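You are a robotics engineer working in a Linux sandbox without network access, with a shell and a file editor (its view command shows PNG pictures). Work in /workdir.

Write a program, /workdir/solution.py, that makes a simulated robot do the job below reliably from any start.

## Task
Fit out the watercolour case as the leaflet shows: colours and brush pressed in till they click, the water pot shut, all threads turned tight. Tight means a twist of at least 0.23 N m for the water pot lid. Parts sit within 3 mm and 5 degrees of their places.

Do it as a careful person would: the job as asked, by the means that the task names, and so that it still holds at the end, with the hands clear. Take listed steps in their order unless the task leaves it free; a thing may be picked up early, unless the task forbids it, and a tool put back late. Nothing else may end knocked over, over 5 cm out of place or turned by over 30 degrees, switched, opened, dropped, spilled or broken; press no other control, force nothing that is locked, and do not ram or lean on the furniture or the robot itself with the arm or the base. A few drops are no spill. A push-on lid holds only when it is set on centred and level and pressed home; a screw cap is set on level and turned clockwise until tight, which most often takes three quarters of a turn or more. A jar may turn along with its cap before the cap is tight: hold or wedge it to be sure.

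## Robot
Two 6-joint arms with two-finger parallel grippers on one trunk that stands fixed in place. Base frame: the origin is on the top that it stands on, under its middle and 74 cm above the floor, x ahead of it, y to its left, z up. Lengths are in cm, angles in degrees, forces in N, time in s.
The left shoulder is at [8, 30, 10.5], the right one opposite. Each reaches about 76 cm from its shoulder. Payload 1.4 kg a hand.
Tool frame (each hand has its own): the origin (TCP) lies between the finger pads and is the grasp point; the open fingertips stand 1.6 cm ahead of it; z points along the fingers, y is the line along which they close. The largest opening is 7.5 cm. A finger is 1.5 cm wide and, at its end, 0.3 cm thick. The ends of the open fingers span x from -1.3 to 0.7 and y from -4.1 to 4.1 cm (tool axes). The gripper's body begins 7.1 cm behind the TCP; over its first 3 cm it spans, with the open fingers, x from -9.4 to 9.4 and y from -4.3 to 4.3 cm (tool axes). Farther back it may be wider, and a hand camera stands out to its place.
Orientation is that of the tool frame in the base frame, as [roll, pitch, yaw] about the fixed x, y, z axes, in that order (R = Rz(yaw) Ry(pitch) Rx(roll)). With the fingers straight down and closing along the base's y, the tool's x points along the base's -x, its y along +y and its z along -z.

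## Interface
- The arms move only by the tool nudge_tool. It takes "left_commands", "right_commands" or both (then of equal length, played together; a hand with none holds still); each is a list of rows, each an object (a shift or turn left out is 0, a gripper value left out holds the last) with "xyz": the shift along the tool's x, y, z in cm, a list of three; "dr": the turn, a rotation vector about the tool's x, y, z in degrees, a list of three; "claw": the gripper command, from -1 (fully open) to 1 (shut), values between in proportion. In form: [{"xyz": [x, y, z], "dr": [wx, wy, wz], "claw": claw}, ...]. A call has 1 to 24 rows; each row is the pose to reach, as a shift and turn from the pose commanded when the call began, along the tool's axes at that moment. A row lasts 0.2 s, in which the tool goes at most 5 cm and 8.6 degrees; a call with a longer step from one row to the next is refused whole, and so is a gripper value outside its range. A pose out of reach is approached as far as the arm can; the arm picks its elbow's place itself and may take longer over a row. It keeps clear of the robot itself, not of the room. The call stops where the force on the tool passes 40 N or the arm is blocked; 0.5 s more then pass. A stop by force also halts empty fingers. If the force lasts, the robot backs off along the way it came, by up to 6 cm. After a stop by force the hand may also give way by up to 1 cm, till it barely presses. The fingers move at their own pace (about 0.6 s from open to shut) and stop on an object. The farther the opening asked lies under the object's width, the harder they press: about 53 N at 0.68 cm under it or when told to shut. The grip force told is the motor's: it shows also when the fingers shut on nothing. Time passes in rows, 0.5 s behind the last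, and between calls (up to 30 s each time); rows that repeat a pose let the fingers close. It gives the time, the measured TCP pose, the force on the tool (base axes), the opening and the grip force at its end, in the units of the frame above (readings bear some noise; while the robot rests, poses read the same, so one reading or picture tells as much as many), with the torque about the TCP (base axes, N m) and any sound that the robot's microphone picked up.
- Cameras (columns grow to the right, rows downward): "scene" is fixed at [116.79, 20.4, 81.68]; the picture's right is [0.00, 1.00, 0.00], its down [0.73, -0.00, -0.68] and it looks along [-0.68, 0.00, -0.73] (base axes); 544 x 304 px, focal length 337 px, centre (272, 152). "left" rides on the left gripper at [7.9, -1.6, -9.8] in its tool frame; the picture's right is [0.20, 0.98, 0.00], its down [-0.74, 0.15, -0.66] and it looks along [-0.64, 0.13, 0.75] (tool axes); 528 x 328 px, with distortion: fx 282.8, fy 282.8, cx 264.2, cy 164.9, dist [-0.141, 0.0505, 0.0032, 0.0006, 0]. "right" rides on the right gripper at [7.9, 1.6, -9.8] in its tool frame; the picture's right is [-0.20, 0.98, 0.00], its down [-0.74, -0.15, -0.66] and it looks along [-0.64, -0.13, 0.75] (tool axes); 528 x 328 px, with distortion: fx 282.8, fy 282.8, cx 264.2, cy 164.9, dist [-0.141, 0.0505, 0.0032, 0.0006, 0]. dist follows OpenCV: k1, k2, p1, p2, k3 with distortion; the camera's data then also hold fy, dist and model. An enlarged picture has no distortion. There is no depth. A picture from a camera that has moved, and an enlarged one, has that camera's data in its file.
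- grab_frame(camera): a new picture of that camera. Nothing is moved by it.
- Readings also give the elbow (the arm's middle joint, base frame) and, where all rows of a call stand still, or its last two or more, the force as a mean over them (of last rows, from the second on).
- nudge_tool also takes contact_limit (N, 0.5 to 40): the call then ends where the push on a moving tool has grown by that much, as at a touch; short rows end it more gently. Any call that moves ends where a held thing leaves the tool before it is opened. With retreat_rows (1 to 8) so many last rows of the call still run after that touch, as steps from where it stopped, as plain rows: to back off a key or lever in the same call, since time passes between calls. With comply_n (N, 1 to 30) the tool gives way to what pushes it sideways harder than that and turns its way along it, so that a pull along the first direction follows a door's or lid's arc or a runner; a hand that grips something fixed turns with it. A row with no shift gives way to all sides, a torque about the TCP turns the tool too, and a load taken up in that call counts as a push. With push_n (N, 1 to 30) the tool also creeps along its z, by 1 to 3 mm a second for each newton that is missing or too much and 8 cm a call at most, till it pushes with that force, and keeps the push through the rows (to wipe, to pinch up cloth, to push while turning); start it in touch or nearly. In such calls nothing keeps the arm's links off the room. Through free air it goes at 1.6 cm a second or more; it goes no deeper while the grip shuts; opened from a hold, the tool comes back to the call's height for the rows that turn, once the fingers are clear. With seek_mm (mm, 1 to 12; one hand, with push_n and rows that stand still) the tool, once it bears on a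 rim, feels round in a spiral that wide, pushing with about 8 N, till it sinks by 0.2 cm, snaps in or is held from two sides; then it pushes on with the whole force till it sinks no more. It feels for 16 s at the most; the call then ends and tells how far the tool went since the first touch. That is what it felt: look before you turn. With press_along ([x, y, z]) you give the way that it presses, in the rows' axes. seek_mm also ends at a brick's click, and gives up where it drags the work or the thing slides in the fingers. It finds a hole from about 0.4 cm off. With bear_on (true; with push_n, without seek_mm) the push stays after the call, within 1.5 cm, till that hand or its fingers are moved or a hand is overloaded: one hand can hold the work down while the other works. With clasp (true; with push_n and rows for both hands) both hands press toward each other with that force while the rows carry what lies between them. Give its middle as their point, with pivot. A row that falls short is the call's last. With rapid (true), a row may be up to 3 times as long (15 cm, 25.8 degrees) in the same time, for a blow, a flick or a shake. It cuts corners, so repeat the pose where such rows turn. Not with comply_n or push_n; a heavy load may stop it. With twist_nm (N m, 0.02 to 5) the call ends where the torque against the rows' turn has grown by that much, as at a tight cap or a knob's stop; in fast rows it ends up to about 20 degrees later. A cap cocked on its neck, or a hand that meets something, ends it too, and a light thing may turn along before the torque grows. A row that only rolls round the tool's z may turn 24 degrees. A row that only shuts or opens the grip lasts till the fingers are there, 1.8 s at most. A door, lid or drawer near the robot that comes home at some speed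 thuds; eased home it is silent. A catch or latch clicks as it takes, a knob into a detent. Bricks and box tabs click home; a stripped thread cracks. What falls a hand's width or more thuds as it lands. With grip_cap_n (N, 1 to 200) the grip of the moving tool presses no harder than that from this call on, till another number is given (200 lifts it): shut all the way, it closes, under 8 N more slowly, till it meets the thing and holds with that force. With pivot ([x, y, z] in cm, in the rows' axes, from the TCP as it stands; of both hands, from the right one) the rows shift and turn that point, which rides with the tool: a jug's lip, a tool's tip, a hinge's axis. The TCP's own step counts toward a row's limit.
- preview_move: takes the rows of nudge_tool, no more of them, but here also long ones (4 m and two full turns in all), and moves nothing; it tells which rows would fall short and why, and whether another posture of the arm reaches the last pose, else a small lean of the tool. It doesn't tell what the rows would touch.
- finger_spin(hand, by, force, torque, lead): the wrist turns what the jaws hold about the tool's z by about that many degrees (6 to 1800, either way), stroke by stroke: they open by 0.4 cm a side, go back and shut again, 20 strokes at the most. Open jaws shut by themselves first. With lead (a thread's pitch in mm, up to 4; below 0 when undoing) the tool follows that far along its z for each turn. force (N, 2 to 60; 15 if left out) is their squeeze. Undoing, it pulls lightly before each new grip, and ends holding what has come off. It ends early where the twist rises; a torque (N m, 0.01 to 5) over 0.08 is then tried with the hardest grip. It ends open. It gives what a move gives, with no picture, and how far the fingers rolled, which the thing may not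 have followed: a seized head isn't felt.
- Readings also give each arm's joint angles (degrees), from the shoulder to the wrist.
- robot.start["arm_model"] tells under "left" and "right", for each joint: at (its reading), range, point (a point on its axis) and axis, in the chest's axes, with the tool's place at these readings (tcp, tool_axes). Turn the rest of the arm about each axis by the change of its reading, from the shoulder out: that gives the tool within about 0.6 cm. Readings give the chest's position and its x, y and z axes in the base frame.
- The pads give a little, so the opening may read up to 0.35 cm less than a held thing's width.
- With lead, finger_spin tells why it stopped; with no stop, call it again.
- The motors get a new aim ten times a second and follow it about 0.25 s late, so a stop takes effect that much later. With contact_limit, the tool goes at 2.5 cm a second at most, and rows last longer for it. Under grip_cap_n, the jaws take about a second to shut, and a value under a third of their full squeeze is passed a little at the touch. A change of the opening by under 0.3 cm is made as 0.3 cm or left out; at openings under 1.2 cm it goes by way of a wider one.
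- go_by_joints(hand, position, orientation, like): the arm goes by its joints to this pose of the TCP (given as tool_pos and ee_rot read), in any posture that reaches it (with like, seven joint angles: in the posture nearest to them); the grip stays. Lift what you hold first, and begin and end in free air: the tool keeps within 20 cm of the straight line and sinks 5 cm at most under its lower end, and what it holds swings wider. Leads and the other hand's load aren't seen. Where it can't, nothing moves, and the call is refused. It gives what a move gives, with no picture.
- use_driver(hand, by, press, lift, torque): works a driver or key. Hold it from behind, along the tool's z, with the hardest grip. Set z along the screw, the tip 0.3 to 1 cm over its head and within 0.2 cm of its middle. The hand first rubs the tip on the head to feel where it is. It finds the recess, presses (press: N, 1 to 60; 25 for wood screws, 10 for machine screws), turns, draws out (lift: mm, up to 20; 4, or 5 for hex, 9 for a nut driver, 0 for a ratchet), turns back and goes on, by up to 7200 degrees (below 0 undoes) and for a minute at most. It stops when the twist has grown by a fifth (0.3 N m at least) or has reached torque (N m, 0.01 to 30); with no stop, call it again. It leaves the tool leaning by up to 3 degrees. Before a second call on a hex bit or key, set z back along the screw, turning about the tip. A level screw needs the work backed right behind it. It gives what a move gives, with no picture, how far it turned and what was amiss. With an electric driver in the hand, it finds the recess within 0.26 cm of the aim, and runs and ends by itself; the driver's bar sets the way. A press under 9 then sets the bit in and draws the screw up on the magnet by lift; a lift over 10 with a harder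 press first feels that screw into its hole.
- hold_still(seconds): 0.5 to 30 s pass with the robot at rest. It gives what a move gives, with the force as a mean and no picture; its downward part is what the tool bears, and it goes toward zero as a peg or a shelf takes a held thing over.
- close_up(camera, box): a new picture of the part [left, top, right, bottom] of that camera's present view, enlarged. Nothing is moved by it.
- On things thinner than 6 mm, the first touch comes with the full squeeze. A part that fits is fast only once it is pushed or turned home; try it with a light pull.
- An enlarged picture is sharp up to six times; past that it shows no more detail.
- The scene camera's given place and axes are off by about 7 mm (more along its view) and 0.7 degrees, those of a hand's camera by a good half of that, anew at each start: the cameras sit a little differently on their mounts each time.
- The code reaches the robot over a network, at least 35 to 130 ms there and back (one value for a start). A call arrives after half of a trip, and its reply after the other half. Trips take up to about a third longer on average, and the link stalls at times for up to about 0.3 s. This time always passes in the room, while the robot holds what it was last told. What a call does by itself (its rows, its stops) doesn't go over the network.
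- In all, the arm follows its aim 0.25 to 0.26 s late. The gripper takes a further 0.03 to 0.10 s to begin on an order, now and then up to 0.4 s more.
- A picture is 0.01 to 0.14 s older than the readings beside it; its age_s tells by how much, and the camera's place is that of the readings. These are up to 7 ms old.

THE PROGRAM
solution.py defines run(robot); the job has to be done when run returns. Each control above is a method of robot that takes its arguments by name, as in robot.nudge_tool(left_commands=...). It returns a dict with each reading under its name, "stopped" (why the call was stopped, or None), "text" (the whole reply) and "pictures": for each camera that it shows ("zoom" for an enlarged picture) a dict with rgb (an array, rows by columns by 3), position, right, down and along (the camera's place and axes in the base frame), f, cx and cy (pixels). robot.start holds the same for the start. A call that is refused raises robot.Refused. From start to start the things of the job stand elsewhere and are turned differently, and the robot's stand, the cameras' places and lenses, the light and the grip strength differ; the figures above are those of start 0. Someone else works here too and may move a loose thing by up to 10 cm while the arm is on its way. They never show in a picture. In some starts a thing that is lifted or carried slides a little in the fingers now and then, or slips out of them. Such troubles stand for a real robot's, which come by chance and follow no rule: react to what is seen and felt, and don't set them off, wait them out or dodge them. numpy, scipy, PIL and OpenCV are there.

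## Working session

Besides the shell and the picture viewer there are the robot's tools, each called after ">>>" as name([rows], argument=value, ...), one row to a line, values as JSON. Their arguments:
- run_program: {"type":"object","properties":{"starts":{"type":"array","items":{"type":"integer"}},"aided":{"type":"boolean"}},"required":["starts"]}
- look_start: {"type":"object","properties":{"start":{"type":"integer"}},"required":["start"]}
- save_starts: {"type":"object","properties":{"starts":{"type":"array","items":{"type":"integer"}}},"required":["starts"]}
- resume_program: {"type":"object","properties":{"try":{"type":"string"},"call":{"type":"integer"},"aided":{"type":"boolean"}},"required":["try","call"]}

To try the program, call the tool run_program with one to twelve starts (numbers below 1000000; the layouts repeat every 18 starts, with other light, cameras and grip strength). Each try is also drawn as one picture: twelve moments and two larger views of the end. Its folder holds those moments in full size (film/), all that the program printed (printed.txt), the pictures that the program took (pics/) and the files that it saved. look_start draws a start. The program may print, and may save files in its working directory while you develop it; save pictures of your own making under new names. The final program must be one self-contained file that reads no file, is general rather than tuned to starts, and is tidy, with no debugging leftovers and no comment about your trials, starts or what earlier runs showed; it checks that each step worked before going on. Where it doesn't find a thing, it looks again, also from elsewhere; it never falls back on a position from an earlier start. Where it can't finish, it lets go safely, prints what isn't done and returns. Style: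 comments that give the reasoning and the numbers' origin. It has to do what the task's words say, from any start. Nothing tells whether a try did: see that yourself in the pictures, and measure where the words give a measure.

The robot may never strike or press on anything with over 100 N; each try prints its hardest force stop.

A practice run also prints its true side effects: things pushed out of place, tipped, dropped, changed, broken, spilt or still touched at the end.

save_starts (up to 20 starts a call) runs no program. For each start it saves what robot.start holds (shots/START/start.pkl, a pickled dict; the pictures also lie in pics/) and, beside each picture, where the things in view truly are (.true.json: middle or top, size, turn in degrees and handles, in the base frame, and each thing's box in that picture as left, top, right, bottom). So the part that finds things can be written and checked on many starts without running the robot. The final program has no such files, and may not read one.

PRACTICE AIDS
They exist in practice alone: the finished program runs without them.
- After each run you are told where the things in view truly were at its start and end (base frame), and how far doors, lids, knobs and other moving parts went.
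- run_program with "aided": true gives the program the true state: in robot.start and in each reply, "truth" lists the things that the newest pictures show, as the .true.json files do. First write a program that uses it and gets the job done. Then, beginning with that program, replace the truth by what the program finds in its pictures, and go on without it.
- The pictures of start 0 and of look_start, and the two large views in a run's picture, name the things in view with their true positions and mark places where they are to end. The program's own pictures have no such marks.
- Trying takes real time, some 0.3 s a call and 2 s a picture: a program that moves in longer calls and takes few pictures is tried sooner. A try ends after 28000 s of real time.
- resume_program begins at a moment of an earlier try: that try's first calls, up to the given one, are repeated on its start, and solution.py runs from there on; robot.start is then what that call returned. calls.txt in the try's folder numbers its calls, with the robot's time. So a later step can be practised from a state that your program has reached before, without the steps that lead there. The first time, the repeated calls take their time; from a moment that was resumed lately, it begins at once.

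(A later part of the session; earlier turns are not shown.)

```bash
cd /workdir && cat src/e_plan.py src/f_hand.py
```

```text
# ======================================================================================
# Keeping clear: the robot keeps its arms off itself, but not off the room.
# ======================================================================================

CAMERA_IN_TOOL = {side: np.array([7.85, 1.6 * sign, -9.75]) for side, sign in MIRROR.items()}
# Balls (x, thickness, z, radius) along the two edges of a finger, from pictures of the hand: it
# is a flat triangle, straight on the camera's side and spreading to x = -9.4 on the other.
FINGER = np.array([[0.45, 0.15, 1.3, 0.2], [0.45, 0.25, 0.3, 0.3], [0.4, 0.35, -0.8, 0.4],
                   [0.3, 0.55, -2.2, 0.6], [0.0, 0.9, -4.0, 1.0], [-0.3, 1.2, -6.0, 1.3],
                   [-0.3, 0.15, 1.3, 0.2], [-0.9, 0.25, 0.3, 0.3], [-1.5, 0.35, -0.8, 0.4],
                   [-2.4, 0.55, -2.2, 0.6], [-4.2, 0.9, -4.0, 1.0], [-6.0, 1.2, -5.8, 1.3],
                   [-8.2, 1.2, -6.5, 1.3]])
RAIL = np.array([[x, y, -8.5, 1.4] for x in (-7.5, -4, -0.5) for y in (-2.9, 2.9)])
MOTOR = np.array([[-4.4, 0, z, 3.2] for z in (-11, -14, -17, -20)])
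# The robot's own fixed parts: the mast between the arms, and each arm's column and foot plate.
MAST = solid(pose(), (0, 0, 10), (0, 0, 10), 5.5)
COLUMNS = {side: [solid(pose(), (*at[:2], 7), (0, 0, 7), 6.0),
                  solid(pose(), (*at[:2], 1), (*FOOT_PLATE / 2, 1))] for side, at in WAIST.items()}


def hand_balls(side, opening):
    """Balls in the tool frame that cover a hand; the twelve at the fingers' ends come first."""
    fingers = np.concatenate([(FINGER + [0, opening / 2, 0, 0]) * [1, s, 1, 1] for s in (1, -1)])
    fingers = fingers[np.argsort(fingers[:, 2] < -1, kind="stable")]
    camera = CAMERA_IN_TOOL[side]
    stalk = [[*(camera + k * (np.array([-2, 0, -13]) - camera)), r]
             for k, r in ((0, 1.6), (0.35, 1.0), (0.65, 1.0))]
    return np.concatenate([fingers, RAIL, MOTOR, stalk])


def arm_balls(base, q, balls):
    """Centres and radii of the hand's balls, then of nine along the arm, in the base frame."""
    shoulder, elbow, wrist, T = links(base, q)
    along = [elbow + k * (wrist - elbow) for k in (1, 0.8, 0.6, 0.4, 0.2, 0)]
    along += [shoulder + k * (elbow - shoulder) for k in (0.8, 0.6, 0.4)]
    return (np.concatenate([carry(T, balls[:, :3]), np.stack(along, -2)], -2),
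            np.r_[balls[:, 3], 4.2, 4, 4, 4.5, 5, 5, 4, 4, 4])


def distance(points, obstacle):
    to_box, half, radius, margin = obstacle
    d = np.abs(carry(to_box, points)) - half
    across = np.hypot(np.maximum(d[..., 0], 0), np.maximum(d[..., 1], 0)) - radius
    across += np.minimum(np.maximum(d[..., 0], d[..., 1]), 0)
    return (np.hypot(np.maximum(across, 0), np.maximum(d[..., 2], 0))
            + np.minimum(np.maximum(across, d[..., 2]), 0) - margin)


class Space:
    """What one arm, with a given opening and load, has to keep clear of."""

    def __init__(self, hand, opening, obstacles, other, load=None):
        self.side, self.base, self.obstacles = hand.side, hand.base, obstacles
        self.other_arm = other and arm_balls(other.base, other.q, hand_balls(other.side, other.opening))
        self.balls = hand_balls(hand.side, opening)
        self.fine = 12  # the balls that do the work, and so may come close
        if load is not None:
            self.balls, self.fine = np.concatenate([load, self.balls]), 12 + len(load)

    def gaps(self, q):
        """For each posture, the clearance of the fingertips with the load, and of the rest."""
        q = np.atleast_2d(q)
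        result = np.full((2, len(q)), -99.0)
        valid = np.flatnonzero(leeway(q) >= 0)
        for part in np.array_split(valid, len(valid) // 500 + 1) if len(valid) else ():
            points, radii = arm_balls(self.base, q[part], self.balls)
            gap = points[..., 2].copy()
            for obstacle in self.obstacles + [MAST]:
                gap = np.minimum(gap, distance(points, obstacle))
            for side, column in COLUMNS.items():
                n = len(self.balls) if side == self.side else len(radii)
                for obstacle in column:
                    gap[:, :n] = np.minimum(gap[:, :n], distance(points[:, :n], obstacle))
            # Its own upper arm is in the way of the hand when the arm is folded.
            n = len(self.balls)
            own = norm(points[:, :n, None] - points[:, None, -3:], axis=-1).min(-1) - 3.5
            gap[:, :n] = np.minimum(gap[:, :n], own)
            if self.other_arm and norm(points[:, ::4, None] - self.other_arm[0][::3], axis=-1).min() < 30:
                centres, sizes = self.other_arm
                gap = np.minimum(gap, (norm(points[:, :, None] - centres, axis=-1) - sizes).min(-1))
            gap -= radii
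            result[:, part] = gap[:, :self.fine].min(1), gap[:, self.fine:].min(1)
        return result

    def gap(self, q):
        return self.gaps(q).min(0)

    def dense(self, corners):
        """A way through these postures, in steps of 3 degrees at the most."""
        way = [corners[0][None]]
        for a, b in zip(corners, corners[1:]):
            way.append(np.linspace(a, b, int(np.abs(b - a).max() / 3) + 2)[1:])
        return np.concatenate(way)

    def route(self, start, goal, margin):
        """A way between two postures that keeps the margin. Where an end of it lies closer to
        something than that, the way has to draw off from there steadily."""
        ends = np.array([start, goal])
        tips, end_gaps = forward(self.base, ends)[:, :3, 3], self.gaps(ends)

        def clear(way):
            away = norm(forward(self.base, way)[:, None, :3, 3] - tips, axis=-1)
            need = (end_gaps[:, None] - 0.3 + 0.15 * away).min(-1)
            return (self.gaps(way) >= np.minimum(need, margin)).all()

        straight = self.dense([start, goal])
        arch = np.sin(np.linspace(0, np.pi, len(straight)))[:, None] ** 0.7 * UP
        for height in (0, 2, 4, 7, 11):
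            way = inverse(self.base, shifted(forward(self.base, straight), height * arch))
            way = straight if height == 0 else self.dense(way) if way[:, 2].min() > min(*ends[:, 2], 45) - 1 else None
            if way is not None and clear(way):
                return way
        # Else two trees of postures grow toward each other. They stay between the waist angles
        # of the ends, give or take 12 degrees, and fold the arm rather than stretch it, since
        # furniture beside the table is not known.
        low = np.maximum(np.minimum(*ends) - [12, 50, 30, 60, 30, 60], LOWEST + 4)
        high = np.minimum(np.maximum(*ends) + [12, 5, 40, 30, 30, 60], HIGHEST - 4)
        rng = np.random.default_rng(0)
        trees, weight = ([[start]], [[goal]]), np.array([1, 1, 1, 0.6, 0.5, 0.3])

        def grow(tree, toward, step):
            branch = tree[norm((np.array([b[-1] for b in tree]) - toward) * weight, axis=1).argmin()]
            move = toward - branch[-1]
            new = branch[-1] + move * min(1, step / max(norm(move * weight), 1e-6))
            if clear(self.dense([branch[-1], new])):
                tree.append(branch + [new])
                return True
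            return False

        for turn in range(1500):
            one, other = trees[turn % 2], trees[1 - turn % 2]
            if grow(one, rng.uniform(low, high), rng.uniform(8, 30)) and grow(other, one[-1][-1], 999):
                corners, way = trees[0][-1] + trees[1][-1][-2::-1], [start]
                while len(corners) > 1:
                    far = next(k for k in range(len(corners) - 1, 0, -1)
                               if k == 1 or clear(self.dense([corners[0], corners[k]])))
                    corners = corners[far:]
                    way.append(corners[0])
                return self.dense(way)
        raise Trouble("no clear way for the arm")


# ======================================================================================
# Moving a hand. The joints stop short of their aim by their friction, and the motors' readings
# are off by some degrees; both are learnt while the program runs.
# ======================================================================================

def plain(values):
    return [float(v) for v in values]


# What sets the true arm apart from its readings, with the likely values and their spreads: each
# joint's zero, the sag of four joints under gravity, each joint's play, the camera's mount (shift
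# and turn), and the stand (height, roll, pitch). The waist's zero only turns the whole map.
ZERO, SAG, PLAY, MOUNT, STAND = (slice(a, b) for a, b in itertools.pairwise((0, 6, 10, 16, 22, 25)))
LIKELY = np.r_[[0] * 6, [0.3] * 4, -0.14, -0.06, -0.02, -0.11, -0.14, -0.1, [0] * 9]
SPREAD = np.r_[0, [2.5] * 5, [0.6] * 4, [0.1] * 6, [0.35] * 3, [0.5] * 3, 0.4, 0.7, 0.7]
HOME = np.array([0.0, 25, 75, 80, 0, 0])  # the posture that the arms start in
STIFFNESS = np.radians([80, 80, 80, 10, 10, 10])  # N m for a degree of each joint, from touches


def gravity_levers(q):
    """The weight's torque on shoulder, elbow, wrist pitch and wrist yaw, scaled to about 1."""
    shoulder, elbow, wrist, T = links(pose(), q)
    hand, out = carry(T, [-4.4, 0, -11]), heading(q[..., 0])
    s, e, w, h = ((p * out).sum(-1) for p in (shoulder, elbow, wrist, hand))
    return np.stack([(h + 0.7 * w + 1.2 * e - 2.9 * s) / 100, (h + 0.7 * w - 1.7 * e) / 50, (h - w) / 12,
                     ((hand - wrist) * np.cross(UP, out)).sum(-1) / 6], -1)


def joint_errors(errors, read, sense):
    """True less read joint angles; sense tells which way each joint has moved last."""
    result = errors[ZERO] + errors[PLAY] * sense + 0 * read
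    result[..., 1:5] += errors[SAG] * gravity_levers(read)
    return result


def true_base(errors, side):
    """Where the arm with these errors has to stand for its TCP to be read right in the home
    posture, as it is on this robot."""
    height, roll, pitch = errors[STAND]
    base = pose(p=WAIST[side]) @ twist([0, 0, height, roll, pitch, 0])
    off = forward(base, HOME + joint_errors(errors, HOME, 0)) - forward(pose(p=WAIST[side]), HOME)
    return shifted(base, -off[:3, 3] * [1, 1, 0])


class Link:
    """The robot's controls. Any reply may bring sounds, and brings the readings of both hands."""

    def __init__(self, robot):
        self.robot, self.start, self.heard, self.hands = robot, robot.start, [], []

    def __getattr__(self, control):
        def call(**arguments):
            try:
                reply = getattr(self.robot, control)(**arguments)
            except self.robot.Refused as refusal:
                raise Trouble(f"the robot refused: {refusal}")
            self.heard += [line for line in reply["text"].splitlines() if line.startswith("heard")]
            for hand in self.hands:
                if hand.side + "_joint angles" in reply:
                    hand.take(reply)
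            return reply
        return call


class Hand:
    def __init__(self, robot, side):
        self.robot, self.side = robot, side
        self.errors, self.nominal = LIKELY.copy(), pose(p=WAIST[side])
        self.frame = np.eye(4)  # from this arm's map to the one in use
        # How far each joint trails its aim when it has moved up, and down.
        self.lag = np.array([[0.4, 1.05, 0.9, 1.3, 1.1, 0.95], [0.4, 1.4, 1.2, 1.3, 1.1, 0.95]])
        self.aim, self.read, self.sense = None, None, np.zeros(6)
        self.take(robot.start)
        robot.hands.append(self)
        self.mount = inv(self.read_pose) @ View(robot.start["pictures"][side]).T
        self.grip = 1 - self.opening / 3.75

    def take(self, reply):
        """Note the readings of a reply."""
        self.reply, before = reply, self.read
        turn = Rotation.from_euler("xyz", reply[self.side + "_ee_rot"], degrees=True).as_matrix()
        self.read_pose = pose(turn, reply[self.side + "_tool_pos"])
        j, s = reply[self.side + "_joint angles"], MIRROR[self.side]
        self.read = np.array([s * j[0], j[1], j[3], j[4], s * (j[5] - 90), s * j[6]])
        fine = inverse(self.nominal, self.read_pose)  # the pose is told with more digits
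        if np.abs(fine - self.read).max() < 0.2:
            self.read = fine
        if before is not None:
            self.sense = np.clip(self.sense + (self.read - before) / 0.12, -1, 1)
        self.opening = reply[self.side + "_gripper_width"]

    @property
    def base(self):
        return self.frame @ true_base(self.errors, self.side)

    @property
    def q(self):
        """The true joint angles."""
        return self.read + joint_errors(self.errors, self.read, self.sense)

    @property
    def pose(self):
        return forward(self.base, self.q)

    def camera(self, errors, read, sense):
        true = read + joint_errors(errors, read, sense)
        return forward(self.frame @ true_base(errors, self.side), true) @ self.mount @ twist(errors[MOUNT])

    def fit(self, sights, split):
        """The errors with which these sights of the case (readings, senses, its pose in the camera's
        frame) agree best, if it was moved before the one numbered split. Gives the misfit, split,
        the errors, and the case's first and last pose."""
        read, sense, seen = (np.array(column) for column in zip(*sights))
        ends = (self.camera(self.errors, read, sense) @ seen)[[0, -1]]
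        ends, count = level(ends[:, 0, 3], ends[:, 1, 3], 0, yaw_of(ends)), len(LIKELY)

        def unpack(x):
            dx, dy, turn = x[count:].reshape(2, 3).T
            cases = (ends @ level(dx, dy, 0, turn))[(np.arange(len(sights)) >= split).astype(int)]
            return LIKELY + SPREAD * x[:count], cases

        def misses(x):
            errors, cases = unpack(x)
            off = untwist(inv(cases) @ self.camera(errors, read, sense) @ seen)
            return np.r_[x[:count], x[count:] / 100, (off / [0.1, 0.1, 0.1, 0.25, 0.25, 0.25]).ravel()]  # a picture's scatter

        result = least_squares(misses, np.zeros(count + 6), loss="soft_l1")
        errors, cases = unpack(result.x)
        return result.cost + 8 * (split > 0), split, errors, cases[0], cases[-1]

    def look(self):
        """A picture, with the camera's true pose."""
        view = View(self.robot.grab_frame(camera=self.side)["pictures"][self.side])
        view.T = self.camera(self.errors, self.read, self.sense)
        return view

    def anchor(self):
        """Rows count from the commanded pose, which can't be read: set it to a known one."""
        T = self.read_pose
        angles = Rotation.from_matrix(T[:3, :3]).as_euler("xyz", degrees=True)
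        self.robot.go_by_joints(hand=self.side, position=plain(T[:3, 3]), orientation=plain(angles),
                                like=plain(self.reply[self.side + "_joint angles"]))
        self.aim = T

    def command(self, aims, **options):
        """Command the motors to these angles in turn; tells why it stopped, if it did."""
        if self.aim is None:
            self.anchor()
        poses, way = forward(self.nominal, np.clip(aims, LOWEST + 0.3, HIGHEST - 0.3)), []
        for a, b in zip([self.aim, *poses], poses):
            step = untwist(inv(a) @ b)
            count = int(max(norm(step[:3]) / 4.9, norm(step[3:]) / 8.4)) + 1  # a row's limits
            way += list(between(a, b, np.arange(1, count + 1) / count))
        for k in range(0, len(way), 24):
            part = way[k:k + 24]
            rows = [{"xyz": plain(s[:3]), "dr": plain(s[3:]), "claw": float(np.clip(self.grip, -1, 1))}
                    for s in untwist(inv(self.aim) @ np.array(part))]
            stopped = self.robot.nudge_tool(**{self.side + "_commands": rows}, **options)["stopped"]
            self.aim = None if stopped else part[-1]
            if stopped:
                return stopped
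        return None

    @property
    def aims(self):
        """The angles that the motors are commanded to."""
        if self.aim is None:
            self.anchor()
        aims = inverse(self.nominal, self.aim)
        return self.read if np.isnan(aims).any() else aims

    def lags(self, q):
        """The same in this posture: the shoulder's friction grows with the weight that it bears."""
        return self.lag * [1, 0.3 + 1.17 * abs(gravity_levers(q)[0]), 1, 1, 1, 1]

    def follow(self, way, pace=1.0, press=0.0, **options):
        """Move through these true postures, each joint led by its lag and its play; with press,
        bear down with that force (N) on the way."""
        way = np.concatenate([self.q[None], np.atleast_2d(way)])
        poses = forward(self.base, way)
        steps = untwist(inv(poses[:-1]) @ poses[1:])
        rows = np.max([norm(steps[:, :3], axis=1) / 3.6, norm(steps[:, 3:], axis=1) / 6.5, np.abs(np.diff(way, axis=0)).max(1) / 8], axis=0)
        # The real joints differ from the model's by the base's shift, most of all at a stretch. If that
        # difference changes by over 0.7 degrees a row, the hand strays from its readings by centimetres.
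        drift = np.nan_to_num(np.abs(np.diff(inverse(self.nominal, poses) - way, axis=0)), nan=1.5).max(1)
        rows = np.r_[0, np.cumsum(np.maximum(rows / pace, drift / 0.4) + 1e-6)]
        marks = np.linspace(0, rows[-1], int(rows[-1]) + 2)[1:]
        at, sense, moved, aims = self.q, self.sense, np.zeros(6, bool), []
        for q in np.stack([np.interp(marks, rows, joint) for joint in way.T], -1):
            moves = np.abs(q - at) > 0.08
            sense, at, moved = np.where(moves, np.sign(q - at), sense), np.where(moves, q, at), moved | moves
            wanted = q - joint_errors(self.errors, q - joint_errors(self.errors, q, sense), sense)
            # A joint that is to stay is aimed at the middle of its friction, where it won't creep.
            up, down = self.lags(q)
            aims.append(wanted + np.where(moved, np.where(sense > 0, up, -down), (up - down) / 2))
            if press:
                aims[-1] += self.strain(q, -press * UP)
        stopped = self.command(np.array(aims + aims[-1:]), **options)
        self.sense = np.where(moved, sense, self.sense)
        self.miss = np.where(moved, wanted - self.read, 0)
        return stopped

    def learn(self):
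        """After a move through free air, take in by how much the joints missed. Near its own body
        and at full stretch the robot departs from the command; that says nothing about friction,
        and the commanded pose is then unknown."""
        if np.abs(self.miss).max() > 1.6:
            self.aim = None
        elif 35 < self.read[2] < 130:
            miss = 0.5 * np.clip(self.miss, -0.5, 0.5)
            self.lag = np.clip(self.lag + [miss * (self.sense > 0), -miss * (self.sense < 0)], 0.1, 2.5)

    def room(self, Q):
        """How far postures are from the joints' ends, and from an elbow so straight that it is unsteady."""
        real = inverse(self.nominal, forward(self.base, Q))
        return np.minimum(leeway(Q), np.nan_to_num(np.minimum(Q, real)[..., 2]) - 22)

    def reaches(self, poses):
        """Whether the robot would let the tool go through these poses."""
        Q = inverse(self.base, poses)
        aims = forward(self.nominal, Q - joint_errors(self.errors, Q, 0))
        if self.aim is None:
            self.anchor()
        rows = [{"xyz": plain(s[:3]), "dr": plain(s[3:])} for s in untwist(inv(self.aim) @ aims)]
        return "every row is in reach" in self.robot.preview_move(**{self.side + "_commands": rows})["text"]

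    def line(self, goal):
        """The postures on the TCP's straight way to a pose."""
        step = untwist(inv(self.pose) @ goal)
        count = int(max(norm(step[:3]), norm(step[3:]) / 3)) + 1
        way = inverse(self.base, between(self.pose, goal, np.arange(1, count + 1) / count))
        if leeway(way).min() < 0:
            raise Trouble("the way leaves the arm's reach")
        return way

    def move(self, goal, pace=0.5):
        """Go straight to a pose, through free air."""
        if self.follow(self.line(goal), pace):
            raise Trouble("the hand met something: " + self.reply["stopped"])
        self.learn()

    def settle(self, goal, within=0.1):
        """The same, and again until the TCP is that near; tells how near it got. A joint that sticks
        may then jump by a degree or two, so each further try asks for less."""
        for slack in (1, 1, 1.3, 2, 3, 3):
            self.move(goal)
            if norm(self.pose[:3, 3] - goal[:3, 3]) < slack * within:
                break
        return norm(self.pose[:3, 3] - goal[:3, 3])

    def strain(self, q, forces):
        """A joint is a spring: how far past its place it is to be aimed for a force (N, base axes)."""
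        return np.degrees(forces @ jacobian(self.base, q)[:3]) / 100 / STIFFNESS

    def bear(self, forces):
        """With the tool on something, exert these forces in turn, over and above the joints' friction."""
        beyond = self.strain(self.q, np.array(forces))
        return self.command(self.read + beyond + np.clip(beyond / 0.3, -1, 1) * self.lags(self.q).mean(0))

    def relax(self):
        """Stop pressing."""
        self.command(self.read + (self.lag[:1] - self.lag[1:]) / 2)

    def set_opening(self, opening, **options):
        self.grip = 1 - opening / 3.75
        self.command([self.aims], **options)
```

```bash
cd /workdir && cat src/g_world.py
```

```text
# ======================================================================================
# Knowing where things are
# ======================================================================================

TUCKED = np.array([0, -20, 108, 80, 0, 0])  # a posture with the hand 18 cm out from the waist and as high


class World:
    """The robot's hands, and the poses of the things by their names."""

    def __init__(self, robot):
        self.robot = Link(robot)
        self.hands = {side: Hand(self.robot, side) for side in MIRROR}
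        self.hand, self.other = self.hands.values()
        self.things, self.doubts, self.lost_at = {}, {}, {}
        self.brush_height = REST_HEIGHT  # till it has been taken off its rest
        self.round = ["lid", "pot"]  # till they make up the shut pot
        self.seated = set()  # what is in its place in the case
        self.held, self.in_hand = None, None  # the name of what the hand holds, and its pose in the tool frame
        self.view, self.seen = None, set()  # the hand's last picture, and the parts in it
        self.scene_error, self.table = np.eye(4), None

    # ---------------------------------------------------------------- moving about

    @contextlib.contextmanager
    def other_hand(self):
        """Work with the other hand for a while."""
        self.hand, self.other, held, self.held = self.other, self.hand, self.held, None
        try:
            yield self.hand
        finally:
            self.hand, self.other, self.held = self.other, self.hand, held

    def space(self, opening=None, without=(), loaded=True):
        obstacles = [s for name, T in self.things.items() if name not in without for s in solids_of(name, T)]
        load = None
        if self.held and loaded:
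            load = balls_of(self.held)
            load[:, :3] = carry(self.in_hand, load[:, :3])
        return Space(self.hand, self.hand.opening if opening is None else opening, obstacles,
                     None if "other arm" in without else self.other, load)

    def travel(self, q, margin=2.0):
        """Go to a posture by a clear way."""
        if leeway(q) < 0:
            raise Trouble("a place is out of the arm's reach")
        if self.hand.follow(self.space().route(self.hand.q, q, margin)):
            raise Trouble("the arm was stopped: " + self.hand.reply["stopped"])
        self.hand.learn()

    def tuck(self):
        """Fold the arm up, and turn it off the case if it is near."""
        hand = self.hand
        Q = TUCKED + np.outer(np.arange(-110, 111, 10), np.eye(6)[0])
        beside = self.things["case"][:3, 3] + [0, -10 * np.sign(WAIST[hand.side][1]), 0]
        away = norm((forward(hand.base, Q)[:, :3, 3] - beside)[:, :2], axis=1)
        cost = 0.1 * np.abs(Q[:, 0] - hand.q[0]) + 10 * np.maximum(4 - self.space().gap(Q), 0) - np.minimum(away, 32)
        self.travel(Q[cost.argmin()], 3.0)

    def lookouts(self, point, distances, margin):
        """Clear postures that have the point in the camera's view, and how slantwise (degrees)."""
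        hand = self.hand
        a, t, d = grid(np.arange(-100, 101, 25), [-20, 0, 15, 30, 45], distances)
        turn, tilt, roll, distance = np.c_[[a, t, 0 * a, d], grid([-15, 0, 15], [30, 45, 60], [-90, -60, 60, 90], distances)]
        T = tool(np.zeros(3), bearing(point - WAIST[hand.side]) + turn, tilt, roll)
        # This line of sight passes over the fingertips and lies in the picture's upper half.
        sight = np.array([-0.39, -0.1 * MIRROR[hand.side], 0.92])
        T[:, :3, 3] = point - (T[:, :3, :3] @ (CAMERA_IN_TOOL[hand.side] + distance[:, None] * sight)[..., None])[..., 0]
        Q, slant = inverse(hand.base, T), np.degrees(np.arccos(-(T[:, :3, :3] @ sight)[:, 2]))
        good = (hand.room(Q) > 6) & (self.space().gap(Q) > margin)
        return Q[good], slant[good]

    def face(self, point, distances=(20, 26, 32), avoid=()):
        """Go to a handy posture, unlike those to avoid, that has a point in view; tells whether there is one."""
        for margin, reach in ((2.5, distances), (1.0, (*distances, 38, 46))):
            Q, slant = self.lookouts(point, reach, margin)
            if len(Q):
                eyes = carry(forward(self.hand.base, Q), CAMERA_IN_TOOL[self.hand.side])
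                cost = np.abs(slant - 20) + 0.1 * norm(Q - self.hand.q, axis=1) + norm(eyes - point, axis=1)
                for q in avoid:
                    cost += np.maximum(60 - norm(Q - q, axis=1), 0)
                self.travel(Q[cost.argmin()])
                return True
        return False

    # ---------------------------------------------------------------- looking

    def hidden_from(self, view):
        """A test whether a point is out of the view's sight, or in a place where no loose part
        can be: the leaflet and the case's wells carry pictures of the parts."""
        screen, board = (solids_of(name, self.things[name])[0] for name in ("leaflet", "case"))

        def hidden(point):
            sight = np.linspace(point, view.eye, int(min(norm(view.eye - point), 200)) + 2)
            return (distance(sight, screen).min() < -1 or distance(point * [1, 1, 0], board) < 0.3
                    or norm(point - WAIST[self.hand.side]) > 90)
        return hidden

    def fallen_blocks(self, view):
        """The lost blocks that a near view shows on the case. Only their size in the picture tells
        their height, and sets them apart from the wells' labels, which seem to lie under the table."""
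        lost, board = self.lost_at.keys() & set(COLOURS) - self.seated, solids_of("case", self.things["case"])[0]

        def elsewhere(point):
            return distance(point * [1, 1, 0], board) > 1.5 or norm(point - view.eye) > 38

        return [(name, T, misfit + 1) for name, T, misfit in (find_blocks(view, elsewhere, True) if lost else [])
                if name in lost and T[2, 3] > 0.4]

    def note(self, views):
        """Note the loose parts that the views show; gives their names."""
        found, seen = [], set()
        for view in views:
            hidden = self.hidden_from(view)
            for name, T, misfit in (find_blocks(view, hidden) + find_round(view, hidden, self.round, self.things)
                                    + find_brush(view, hidden, self.brush_height) + self.fallen_blocks(view)):
                # Mistakes come with few pixels to the cm, from afar or aslant: 1 at 20 cm, 3 at 45.
                sight = view.eye - T[:3, 3]
                if name in self.things and norm(self.things[name][:2, 3] - T[:2, 3]) < 2.1:
                    misfit = min(misfit, 0.5)  # two sightings agree on it
                found.append((misfit + 10 * norm(sight) / sight[2] / view.scale(T[:3, 3]), name, T))
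        for doubt, name, T in sorted(found, key=lambda f: f[0]):
            # A sighting replaces what was known of that part and of that spot, unless it is much the poorer.
            old = [n for n in LOOSE if n in self.things and (n == name or norm(self.things[n][:2, 3] - T[:2, 3]) < 2.1)]
            if name != self.held and not {name, *old} & (seen | self.seated) and all(doubt < self.doubts.get(n, 9) + 0.7 for n in old):
                for other in old:
                    del self.things[other]
                self.things[name], self.doubts[name] = T, doubt
                seen.add(name)
        if "brush" in seen and self.brush_height:
            self.things["rest"] = upright(self.things["brush"])
        return seen

    def look(self):
        """Take a picture with the hand, and note the parts in it."""
        self.view = self.hand.look()
        self.seen = self.note([self.view])

    def search(self, name):
        """Look for a part: where it was last, with the fixed camera, then all round with the hand."""
        if name in self.things:
            self.lost_at[name] = self.things.pop(name)[:3, 3] * [1, 1, 0]
        near = self.lost_at.get(name, self.things["case"][:3, 3])
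        if name in self.lost_at and self.face(near + UP, (28, 32)):
            self.look()
        if name not in self.things:
            self.note(self.scene_tiles(self.scene_view()))
        # The parts lie within 50 cm of the case, in front of the leaflet.
        spots = around(self.things["case"], 48, 8)[:, :3, 3] + UP
        away = norm(spots - WAIST[self.hand.side], axis=1)
        spots = spots[(away > 12) & (away < 78) & (spots[:, 0] > 3) & (norm(spots - self.things["case"][:3, 3], axis=1) < 50)
                      & (carry(inv(self.things["leaflet"]), spots)[:, 1] < 6)
                      & (self.over_table(spots) > -14)]
        while name not in self.things and len(spots):
            k = norm(spots - near, axis=1).argmin()
            spot, spots = spots[k], np.delete(spots, k, 0)
            if self.face(spot, (28, 34)):
                self.look()
                open_view = self.view.pixels(spots)[:, 1] < 0.55 * self.view.size[1]  # the fingers hide the lower part
                spots = spots[~(self.view.shows(spots, 45) & open_view & (norm(spots - self.view.eye, axis=1) < 42))]
        if name not in self.things:
            raise Trouble(f"the {name} is nowhere to be seen")

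    def move_case(self, T):
        for name in self.things.keys() & self.seated:
            self.things[name] = T @ inv(self.things["case"]) @ self.things[name]
        self.things["case"] = T

    def see_case(self, view):
        """Note the case's pose from a close view; tells whether that worked."""
        wells, sizes = well_colours(self.seated)
        case, score = find_case(view, self.things["case"], 1.2, 2.5, self.seated)
        anywhere, best = find_case(view, self.things["case"], 12, 30, self.seated)
        moved = best > max(score + 1, 3)
        case = anywhere if moved else self.things["case"]
        shown = view.shows(carry(case, wells), 8)
        if shown.sum() < 2:
            return False
        fit = fit_patches(view, case, wells[shown], sizes[shown], (0.5, 0.5, 0.12, 0.3, 0.3, 2), 9 if moved else 7)
        if fit.agree.sum() < 30:
            return False
        self.move_case(fit.T)
        return True

    def look_at_case(self):
        """Find the case from above, and with the fixed camera if it is no longer there."""
        tried = []
        for _ in range(3):
            self.move_case(upright(self.things["case"]))
            if self.face(carry(self.things["case"], WELLS["pink"]), (24, 30), tried) and self.see_case(self.hand.look()):
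                return
            tried.append(self.hand.q)
            case, score = find_case(self.scene_view(), self.things["case"], 20, 45, self.seated)
            if score > 2.4:
                self.move_case(case)
        raise Trouble("the case is not found")

    def see_leaflet(self):
        """Find the leaflet anew, with the hand's camera and the fixed one."""
        views = []
        if self.face(carry(self.things["leaflet"], [0, 4, 8]), (32, 40)):
            views.append(self.hand.look())
        leaflet, match = find_leaflet(views + [self.scene_view()], around(self.things["leaflet"], 6, 1, 15, 3))
        if match > 0.4:
            self.things["leaflet"] = leaflet

    def scene_view(self, box=None):
        """The fixed camera's picture, or an enlarged part of it, with the arms marked."""
        view = View(self.robot.close_up(camera="scene", box=[int(v) for v in box])["pictures"]["zoom"] if box is not None
                    else self.robot.grab_frame(camera="scene")["pictures"]["scene"])
        view.T = self.scene_error @ view.T
        for hand in self.hands.values():
            view.block(*arm_balls(hand.base, hand.q, hand_balls(hand.side, hand.opening)))
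        return view

    def scene_tiles(self, scene):
        """Enlarged pictures, at 8 pixels per cm, of what the arm can reach; they overlap."""
        size = scene.size * min(scene.scale(self.things["case"][:3, 3]) / 8, 0.6)
        counts = np.ceil((scene.size - 0.2 * size) / (0.8 * size)).astype(int)
        tiles = []
        for corner in itertools.product(*(np.linspace(0, s, n) for s, n in zip(scene.size - size, counts))):
            spots = scene.on_plane(corner + size * np.array(grid([0.2, 0.5, 0.8], [0.2, 0.5, 0.8])).T, 0)
            if ((norm(spots - WAIST[self.hand.side], axis=1) < 75) & (spots[:, 0] > 8)).any():
                tiles.append(self.scene_view([*corner, *(corner + size)]))
        return tiles

    # ---------------------------------------------------------------- the start

    def calibrate(self):
        """Look at the case from postures that differ as much as they can, and fit the arm's errors
        such that all pictures agree on a case that lies on the table. Gives the pictures, and the
        case's first and last pose in this arm's map."""
        hand, last = self.hand, self.things["case"]
        for distances, steepest in (((20, 24, 28), 48), ((22, 28, 36, 44), 62)):
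            Q, slant = self.lookouts(carry(last, np.mean(list(WELLS.values()), axis=0)), distances, 3.5)
            Q, weight = Q[slant < steepest], np.array([2, 2, 2, 1, 1, 0.5])
            if len(Q) >= 20:
                break
        if len(Q) < 7:
            raise Trouble("no room to look at the case")
        chosen = [Q[norm(Q - np.median(Q, axis=0), axis=1).argmin()]]
        while len(chosen) < min(len(Q), 12):
            chosen.append(Q[norm((Q[:, None] - np.array(chosen)) * weight, axis=2).min(1).argmax()])
        sights, views, spare, chosen, split = [], [], chosen[7:], chosen[:7], 0
        while len(sights) < 7 + 2 * (split > 0) and chosen + spare and (sights or len(chosen) > 4):
            pool = chosen or spare
            self.travel(pool.pop(norm(np.array(pool) - hand.q, axis=1).argmin() if sights else 0), 3.0)
            self.robot.hold_still(seconds=0.5)  # till the errors are known, the moves can't be paced by them
            view = hand.look()
            case, score = find_case(view, last, 14, 30, self.seated)
            fit = fit_patches(view, case, *well_colours(self.seated), (1.5, 1.5, 1.5, 5, 5, 5), 9)
            if score > 3.5 and fit.share > 0.5:
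                sights.append((hand.read, hand.sense, inv(view.T) @ fit.T))
                views.append(view)
                # Someone may move the case meanwhile: try that between any two of the pictures.
                _, split, hand.errors, first, last = min(
                    (hand.fit(sights, split) for split in range(len(sights))), key=lambda f: f[0])
        if len(sights) < 5:
            raise Trouble("the hand's camera does not find the case")
        for view, (read, sense, _) in zip(views, sights):
            view.T = hand.camera(hand.errors, read, sense)
        return views, first, last

    def survey(self):
        """Find the things with the fixed camera, then with the arm that is nearer to the case."""
        self.scene_error = np.eye(4)
        scene = self.scene_view()
        # The camera's mount is off; the foot plates show by what angle.
        right, down = np.degrees(find_foot_plates(scene) / scene.f)
        self.scene_error = scene.T @ twist([0, 0, 0, down, -right, 0]) @ inv(scene.T)
        scene.T = self.scene_error @ scene.T
        case = find_case(scene, level(35, 0), 50, 180)[0]
        self.hand, self.other = sorted(self.hands.values(), key=lambda h: norm(case[:3, 3] - WAIST[h.side]))
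        # The leaflet stands about 24 cm behind the case; only if it isn't there, search the whole table.
        leaflet, match = find_leaflet([scene], around(case @ level(5, 24), 16, 2, 30, 6))
        if match < 0.4:
            leaflet = find_leaflet([scene], around(level(35, 0), 54, 3, 180, 12))[0]
        self.things = {"case": case, "leaflet": leaflet}
        self.note(self.scene_tiles(scene))
        with self.other_hand():
            self.tuck()
        views, first, self.things["case"] = self.calibrate()
        # The fixed camera is off by more than the hand's, unless the case was moved in between.
        if norm(first[:3, 3] - case[:3, 3]) < 2.5:
            shift = pose(p=first[:3, 3] - case[:3, 3])
            self.things.update({name: shift @ T for name, T in self.things.items() if name != "case"})
            self.scene_error, scene.T = shift @ self.scene_error, shift @ scene.T
        # The arms have moved, so the fixed camera now sees other parts of the leaflet.
        self.things["leaflet"] = find_leaflet([scene, self.scene_view()], around(self.things["leaflet"], 10, 2, 18, 6))[0]
        self.note(views)
        self.outline_table()
        for name in COLOURS + ["brush"] + self.round:
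            if name not in self.things:
                with contextlib.suppress(Trouble):
                    self.search(name)
        self.outline_table()

    def over_table(self, points):
        """How far points lie inside the known part of the table."""
        return np.array([cv2.pointPolygonTest(self.table, plain(p[:2]), True) for p in points])

    def outline_table(self):
        """The table's edges are not known, but between the things that stand on it there is table."""
        corners = np.array(grid([-0.5, 0.5], [-0.5, 0.5], [0])).T
        self.table = cv2.convexHull(np.concatenate(
            [[T[:3, 3] for T in self.things.values()], carry(self.things["case"], corners * BOARD)]
            + [at + corners * [*FOOT_PLATE, 0] for at in WAIST.values()])[:, :2].astype(np.float32))
```

```bash
cd /workdir && cat src/h_job.py
```

```text
# ======================================================================================
# Taking things and setting them down
# ======================================================================================

def grasp(azimuth, tilt, height):
    """Tool poses in a thing's frame: the pads on its middle, the fingertips this high over its foot."""
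    T = tool(np.zeros(3), azimuth, tilt)
    lowest = (carry(T, FINGER[:, :3])[..., 2] - FINGER[:, 3]).min(-1)
    T[..., :3, 3] = -carry(T, [0, 0, 0.95])
    T[..., 2, 3] = height - lowest
    return T


def grasps_of(name):
    """The ways to grip a thing: tool poses in its frame, and its width between the fingers."""
    tilts = np.arange(-25, 56, 5)
    if name in COLOURS:
        # A block goes 0.5 cm into its well, and the fingertips have to stay clear of the board.
        azimuth, tilt = grid([0, 90, 180, 270], tilts)
        return grasp(azimuth, tilt, 0.9), np.where(azimuth % 180, BLOCK[0], BLOCK[1])
    if name == "brush":
        azimuth, tilt = grid([0, 180], tilts)
        return grasp(azimuth, tilt, 0.12), 0 * tilt + 2 * BRUSH_RADIUS
    azimuth, tilt = grid(np.arange(0, 360, 15), tilts)
    if name == "pot":
        return grasp(azimuth, tilt, 2.0), 0 * tilt + 2 * POT_RADIUS
    return grasp(azimuth, tilt, HEIGHTS[name] - LID_HEIGHT + 0.3), 0 * tilt + 2 * LID_RADIUS


def touches(point, azimuth, tilt, roll):
    """Tool poses in which the shut fingertips rest on a point."""
    T = tool(np.zeros(3), azimuth, tilt, roll)
    tips = carry(T, [[x, y, 1.45] for x in (-0.35, 0.55) for y in (-0.25, 0.25)])
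    T[..., :3, 3] = point - np.concatenate([tips[..., :2].mean(-2), tips[..., 2:].min(-2)], -1)
    return T


def tilt_of(T):
    return lean_of(T @ pose(FINGERS_DOWN))


class Handler(World):
    OPEN, RELEASE = 1.6, 0.7  # how much wider than a thing the fingers are to take it, and to let go
    RISE = 4.0  # the height over a grasp from which the camera sees the thing out of the fingers' shade
    # Strokes that draw a thing nearer: how far the fingertips reach past its far edge, and lengths.
    # On a block's top they slip about as easily as it slides, and it tips if they get near its front.
    HOOKS, NUDGES = ((1.5, [4, 8, 12]), (1.0, [4, 8, 12]), (0.5, [3])), ((-0.5, [1.5]), (-1.1, [1.0]))

    def __init__(self, robot):
        super().__init__(robot)
        self.width, self.refused = 0.0, []  # what the fingers read on the thing; tool poses that didn't work
        self.leaflet_moved = False

    def costs(self, poses, opening, without):
        """How awkward it is to bring the tool down to these poses; infinite where it can't be done."""
        Q = inverse(self.hand.base, np.array([poses, shifted(poses, self.RISE * UP)]))
        room = self.hand.room(Q).min(0)
        fine, coarse = np.full((2, len(poses)), -1.0)
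        space = self.space(opening, without, loaded=False)
        fine[room > 2], coarse[room > 2] = np.minimum(*(space.gaps(q[room > 2]) for q in Q))
        cost = (np.maximum(1 - room / 20, 0) ** 2 * 3 + np.maximum(1 - coarse / 3, 0) ** 2 * 4
                + np.maximum(1 - fine / 0.7, 0) * 2 + (tilt_of(poses) / 35) ** 2
                + np.maximum(Q[0, :, 2] / 20 - 6, 0) ** 2)  # an elbow folded past 120 degrees brings the hand near the body
        refused = np.zeros(len(poses), bool)
        for T in self.refused:
            refused |= (norm(poses[:, :3, 3] - T[:3, 3], axis=1) < 1) & (norm(poses[:, :3, :3] - T[:3, :3], axis=(1, 2)) < 0.3)
        return np.where((fine > 0.1) & (coarse > 0.5) & ~refused, cost, np.inf)

    def plan(self, name, goals, steepest=90):
        """The best grasp with which a thing can be taken and also set down at one of the goals."""
        G, widths = grasps_of(name)
        cost = np.full(len(G), np.inf)
        for width in set(widths):
            ways = np.flatnonzero((widths == width) & (tilt_of(G) <= steepest))
            pick = self.costs(self.things[name] @ G[ways], width + self.OPEN, [name])
            # A round thing can be set down turned any way, so the two best azimuths of each tilt will do.
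            order = np.argsort(pick)[:np.isfinite(pick).sum()]
            rank = np.tril(np.isclose(*np.meshgrid(G[ways[order], 2, 0], G[ways[order], 2, 0]))).sum(1)
            ways, pick = ways[order[rank <= 2]], pick[order[rank <= 2]]
            if len(ways):
                place = self.costs((goals @ G[ways, None]).reshape(-1, 4, 4), width + self.RELEASE, [name])
                cost[ways] = pick + 1.5 * place.reshape(len(ways), -1).min(1)
        return (G[cost.argmin()], widths[cost.argmin()]) if cost.min() < np.inf else None

    def best_goal(self, goals, steepest=90):
        """The goal that the thing in the hand is set down at most easily, if any."""
        poses = goals @ inv(self.in_hand)
        cost = self.costs(poses, self.hand.opening + self.RELEASE, [self.held]) + np.where(tilt_of(poses) > steepest + 4, np.inf, 0)
        cost += 0.02 * norm(poses[:, :3, 3] - self.hand.pose[:3, 3], axis=1)
        return cost.argmin() if cost.min() < np.inf else None

    def free_spots(self, name, radius=4.5):
        """Poses on the bare table, with that much room, where the hand can reach straight down."""
        waist = WAIST[self.hand.side] * [1, 1, 0]
        out, angle = grid(np.arange(22, 41, 3), np.arange(-110, 111, 6))
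        spots = waist + out[:, None] * heading(angle)
        spots = spots[self.over_table(spots) > 2.5]
        reach = 9.5 if name == "brush" else 0
        obstacles = self.space(without=[name]).obstacles + [MAST] + sum(COLUMNS.values(), [])
        room = np.min([distance(spots + 0.5 * UP, o) for o in obstacles], axis=0) - reach
        ease = np.minimum(room, radius + 2) - 0.1 * np.abs(norm(spots - waist, axis=1) - 31)
        chosen = []
        for k in np.argsort(-ease):
            if room[k] > min(radius, room.max() - 1) and all(norm(spots[k] - p) > 5 for p in chosen):
                chosen.append(spots[k])
        return np.array([level(x, y, 0, yaw) for x, y, _ in chosen[:8] for yaw in range(0, 360, 30)])

    def hover(self, T):
        """Go to the place above a pose; tells whether the robot will let the tool down from there."""
        self.travel(inverse(self.hand.base, shifted(T, self.RISE * UP)))
        if self.hand.reaches(np.array([shifted(T, self.RISE * UP), T])):
            return True
        self.refused.append(T)
        return False

    def refind(self, name):
        """Find a thing precisely, in a new picture; tells whether it is where it was thought to be."""
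        before = self.things[name]
        self.look()
        if name not in self.seen:
            view, spread = self.view, (1, 1, 0.1, 0.3, 0.3, 6)
            fit = (fit_block(view, before, spread, 10) if name in COLOURS else fit_brush(view, before, spread, 10)
                   if name == "brush" else fit_round(view, before, name, spread, 10))
            self.things[name] = before
            if fit.share < 0.5 or name in COLOURS and COLOURS[paint_of(view, fit.T).argmin()] != name:
                self.search(name)
                return False
            self.things[name] = pose(rot(2, yaw_of(fit.T) - yaw_of(before)) @ before[:3, :3], [*fit.T[:2, 3], before[2, 3]])
        # Of the poses that look alike, keep the one that the grasp was planned for.
        after = self.things[name]
        turn = yaw_of(after) - yaw_of(before)
        turn = wrap(turn, 180) if name in COLOURS else wrap(turn) if name == "brush" else 0
        self.things[name] = after @ level(0, 0, 0, yaw_of(before) + turn - yaw_of(after))
        return norm(after[:3, 3] - before[:3, 3]) < 1.2 and abs(turn) < 8

    def approach(self, name, G):
        """Find a thing precisely and hover over the tool pose G of its frame; tells whether all is as planned."""
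        top = carry(self.things[name], UP * HEIGHTS[name])
        sight = carry(self.things[name] @ G, CAMERA_IN_TOOL[self.hand.side]) + self.RISE * UP - top
        if sight[2] > 0.5 * norm(sight):
            return self.hover(self.things[name] @ G) and self.refind(name)
        # From a hand that leans far the camera only grazes the table, so look from higher up first.
        return self.face(top) and self.refind(name) and self.hover(self.things[name] @ G)

    def pick(self, name, G, width):
        hand = self.hand
        hand.grip = 1 - (width + self.OPEN) / 3.75
        if not self.approach(name, G):
            return
        T = self.things[name] @ G
        if self.costs(T[None], width + self.OPEN, [name])[0] == np.inf:
            return
        if hand.settle(shifted(T, min(HEIGHTS[name], 3.0) * UP), 0.2) > 0.6 or hand.settle(T, 0.18) > 0.6:
            self.refused.append(T)
            raise Trouble(f"the fingers don't get round the {name}")
        hand.set_opening(0)
        if not -0.45 < hand.opening - width < 0.25:
            hand.set_opening(width + self.OPEN)
            if name == "brush":  # one picture hardly tells whether it lies on its rest or on the table
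                self.brush_height = self.things[name][2, 3] = REST_HEIGHT - self.brush_height
            raise Trouble(f"the grip missed the {name}")
        # The closing fingers have squared it and drawn it to their middle.
        off = untwist(inv(G) @ inv(self.things.pop(name)) @ hand.pose)
        self.held, self.in_hand, self.width = name, inv(G @ twist(off * [1, 0, 1, 0, 1, 0])), hand.opening
        if name == "brush":
            self.brush_height = 0.0
        self.rise()

    def rise(self, by=RISE):
        self.hand.move(shifted(self.hand.pose, by * UP))

    def let_go(self):
        name, hand = self.held, self.hand
        self.things[name], self.held = hand.pose @ self.in_hand, None
        hand.set_opening(hand.opening + 0.15 + self.RELEASE)
        self.rise()

    def still_held(self):
        """Whether the fingers still read the thing's width; if not, note where it was lost."""
        if self.held and self.hand.opening < self.width - 0.6:
            self.lost_at[self.held], self.held = self.hand.pose[:3, 3] * [1, 1, 0], None
        return self.held is not None

    def see_load(self, view):
        """Things slide in the fingers at times."""
        name = self.held
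        if not self.still_held():
            raise Trouble(f"the {name} has slipped out")
        if name == "brush":
            # The end of its red handle, the last five points of the outline, shows how far it has slid.
            fit = fit_brush(view, self.hand.pose @ self.in_hand, (0.7, 0.05, 0.1, 0, 3, 0.7), 30)
            if fit.share > 0.3 and fit.agree[-5:].sum() >= 2:
                self.in_hand = inv(self.hand.pose) @ fit.T
        else:
            in_hand, strength = find_in_hand(view, self.hand.pose, name, self.in_hand)
            if strength > 0.35:
                self.in_hand = in_hand

    def set_down(self, spots):
        """Set the thing in the hand on the table, at one of these poses. If it sits so askew that
        the hand can't bring it down level, it is set on an edge, and falls flat."""
        name, hand = self.held, self.hand
        for lean in (0, 0, 0, 10, 20, 30, 45):
            goals = (spots[:, None] @ [twist([0, 0, 2 * np.sin(np.radians(lean)), *(angle * self.in_hand[1, :3])])
                                       for angle in {lean, -lean}]).reshape(-1, 4, 4)
            k = self.best_goal(shifted(goals, 0.4 * UP))  # the fingers may have gripped it quite low
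            if k is not None and self.hover(goals[k] @ inv(self.in_hand)):
                self.look()
                self.see_load(self.view)
                if self.best_goal(shifted(goals[k:k + 1], 0.4 * UP)) is not None:
                    hand.settle(shifted(goals[k] @ inv(self.in_hand), 0.8 * UP), 0.3)
                    hand.follow(hand.line(shifted(goals[k] @ inv(self.in_hand), -0.15 * UP)), 0.15)
                    self.let_go()
                    self.things[name] = upright(self.things[name])
                    return
        raise Trouble(f"no place to set the {name} down")

    def plan_drag(self, name, strokes):
        """How to draw a thing that can't be gripped to a better place: a tool pose in which the back
        of the shut fingers lies over its far edge, and the shift. None if there is no way."""
        waist, at = WAIST[self.hand.side], self.things[name][:3, 3]
        obstacles = self.space(without=[name]).obstacles + [MAST] + sum(COLUMNS.values(), [])
        aslant, tilt, roll = grid(np.arange(-30, 31, 7.5), [0, 10, 20, 30, 36, 42, *range(48, 69, 3)], [-90, 90])
        slope = np.tan(np.radians(79 - tilt))  # of their back: the fingers thicken by 11 degrees
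        for past, lengths in strokes if name != "brush" else ():
            sink = np.clip(past * slope, 0, HEIGHTS[name] - 0.6)
            # Its way has to be bare, and to end nearer to where the arm works best, 35 cm out.
            length, angle = grid(lengths, bearing(at - waist) + np.arange(0, 360, 10))
            shifts = -length[:, None] * heading(angle)
            ways = at + 0.5 * UP + shifts[:, None] * np.linspace(0.25, 1, 8)[:, None]
            room = np.min([distance(ways, o) for o in obstacles], axis=0)
            gain = abs(norm((at - waist)[:2]) - 35) - np.abs(norm((at + shifts - waist)[:, :2], axis=1) - 35)
            gain += 2 * (np.minimum(room[:, -1], 4) - min(4, *(distance(at + 0.5 * UP, o) for o in obstacles)))
            fair = (room.min(1) > 2.4) & (self.over_table(at + shifts) > -1) & (gain > 0.3 * length)
            for k in np.flatnonzero(fair)[np.argsort(-gain[fair])]:
                # The point that will meet the edge lies in line with the thing's middle.
                edge = LID_RADIUS if name in ROUND else np.abs(heading(angle[k] - yaw_of(self.things[name]))) @ BLOCK / 2
                meets = at + HEIGHTS[name] * UP + np.outer(edge + past - sink / slope, heading(angle[k]))
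                tips = meets + sink[:, None] * (heading(angle[k] + aslant) / slope[:, None] - UP)
                T = touches(tips, angle[k] + aslant, tilt, roll)
                cost = self.costs(T, 0, [name]) + (aslant / 15) ** 2
                for part in (0.25, 0.5, 0.75, 1):
                    cost[cost < np.inf] += self.costs(shifted(T[cost < np.inf], part * shifts[k]), 0, [name]) / 2
                if cost.min() < np.inf:
                    return T[cost.argmin()], shifts[k]
        return None

    def drag(self, name, T, shift):
        hand, at = self.hand, self.things[name][:3, 3]
        hand.grip = 1
        if self.approach(name, inv(self.things[name]) @ T):
            T = shifted(T, self.things[name][:3, 3] - at)
            hand.settle(shifted(T, 1.6 * UP), 0.25)
            # Where the fingertips can't get far below the edge, they have to bear on it.
            press = np.interp(carry(T, [0, 0, 1.45])[2], [0.9, 1.7], [0, 3])
            hand.follow(hand.line(T), 0.15, press)
            hand.follow(inverse(hand.base, between(T, shifted(T, shift), np.linspace(0.05, 1, 20))), 0.25, press)
            self.things[name] = shifted(self.things[name], shift)
            self.rise()

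    def within_reach(self, name, strokes, without=()):
        """Whether a thing could be gripped or drawn if those others were not there."""
        things, self.things = self.things, {n: T for n, T in self.things.items() if n not in without}
        try:
            return bool(self.plan(name, self.free_spots(name)) or self.plan_drag(name, strokes))
        finally:
            self.things = things

    def ease_leaflet_back(self):
        """Slide the leaflet's near end back, by the foot of its board. It turns about a point some
        22 cm past its middle, so 6 cm there turn it by 8 degrees and shift its middle by 3 cm."""
        hand, leaflet = self.hand, self.things["leaflet"]
        end = np.sign(carry(inv(leaflet), WAIST[hand.side])[0])
        inset, aslant, tilt, roll = grid([2, 4, 6], np.arange(-90, 91, 15), [0, 10, 20, 30], [-90, 0, 90, 180])
        starts = np.c_[end * (LEAFLET[0] / 2 - inset), 0 * inset - 2.6, 0 * inset + 1]
        T, shift = leaflet @ touches(starts, 90 + aslant, tilt, roll), 8.4 * leaflet[:3, 1]
        cost = self.costs(T, 0, []) + self.costs(shifted(T, shift), 0, ["leaflet"]) + 0.3 * inset
        hand.grip = 1
        if cost.min() == np.inf or not self.hover(T[cost.argmin()]):
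            raise Trouble("the leaflet is in the way")
        hand.settle(T[cost.argmin()], 0.3)
        self.leaflet_moved = True
        self.things["leaflet"] = leaflet @ level(-22 * end, 0, 0, 8 * end) @ level(22 * end, 0)
        hand.move(shifted(T[cost.argmin()], shift), 0.2)
        hand.move(shifted(hand.pose, self.RISE * UP - 0.4 * shift))
        self.see_leaflet()

    def put_aside(self, name, away_from):
        """Move a thing to a free spot, 15 cm from that point if there is one."""
        def spots():
            spots = self.free_spots(name)
            away = norm(spots[:, :3, 3] - away_from, axis=1)
            return spots[away > min(15, away.max() - 1)]

        self.fetch(name, spots)
        self.set_down(spots())

    def bring_within_reach(self, name):
        """Do one thing toward gripping what can't be gripped now: draw it nearer, or clear the way."""
        if plan := self.plan_drag(name, self.HOOKS):
            return self.drag(name, *plan)
        if self.face(self.things[name][:3, 3]) and not self.refind(name):
            return None  # it lies elsewhere, so plan anew
        at = self.things[name][:3, 3]
        near = {n: norm(T[:3, 3] - at) for n, T in self.things.items() if n in LOOSE and n not in {name, *self.seated}}
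        near = sorted((n for n in near if near[n] < 20), key=near.get)
        movable = [n for n in near if n != "brush" and self.within_reach(n, self.HOOKS)]
        for strokes in (self.HOOKS, self.NUDGES):
            if plan := self.plan_drag(name, strokes):
                return self.drag(name, *plan)
            if movable and self.within_reach(name, strokes, near):
                return self.put_aside(next((n for n in movable if self.within_reach(name, strokes, [n])), movable[0]), at)
        if self.leaflet_moved or not self.within_reach(name, self.HOOKS + self.NUDGES, near + ["leaflet"]):
            raise Trouble(f"the {name} is out of reach")
        return self.ease_leaflet_back()

    def fetch(self, name, goals, steepest=90):
        """Get a thing into the hand such that it can be set at one of the poses that goals() gives,
        by way of the table if need be; gives that goal's number."""
        regrips = 0
        for _ in range(14):
            if self.held:
                k = self.best_goal(goals(), steepest) if self.held == name else None
                if k is not None:
                    return k
                if (regrips := regrips + 1) > 3:
                    break
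                self.set_down(self.free_spots(self.held))
            if name not in self.things:
                self.search(name)
            if plan := self.plan(name, goals(), steepest) or self.plan(name, self.free_spots(name)):
                self.pick(name, *plan)
            else:
                self.bring_within_reach(name)
        raise Trouble(f"the {name} can't be taken")
```

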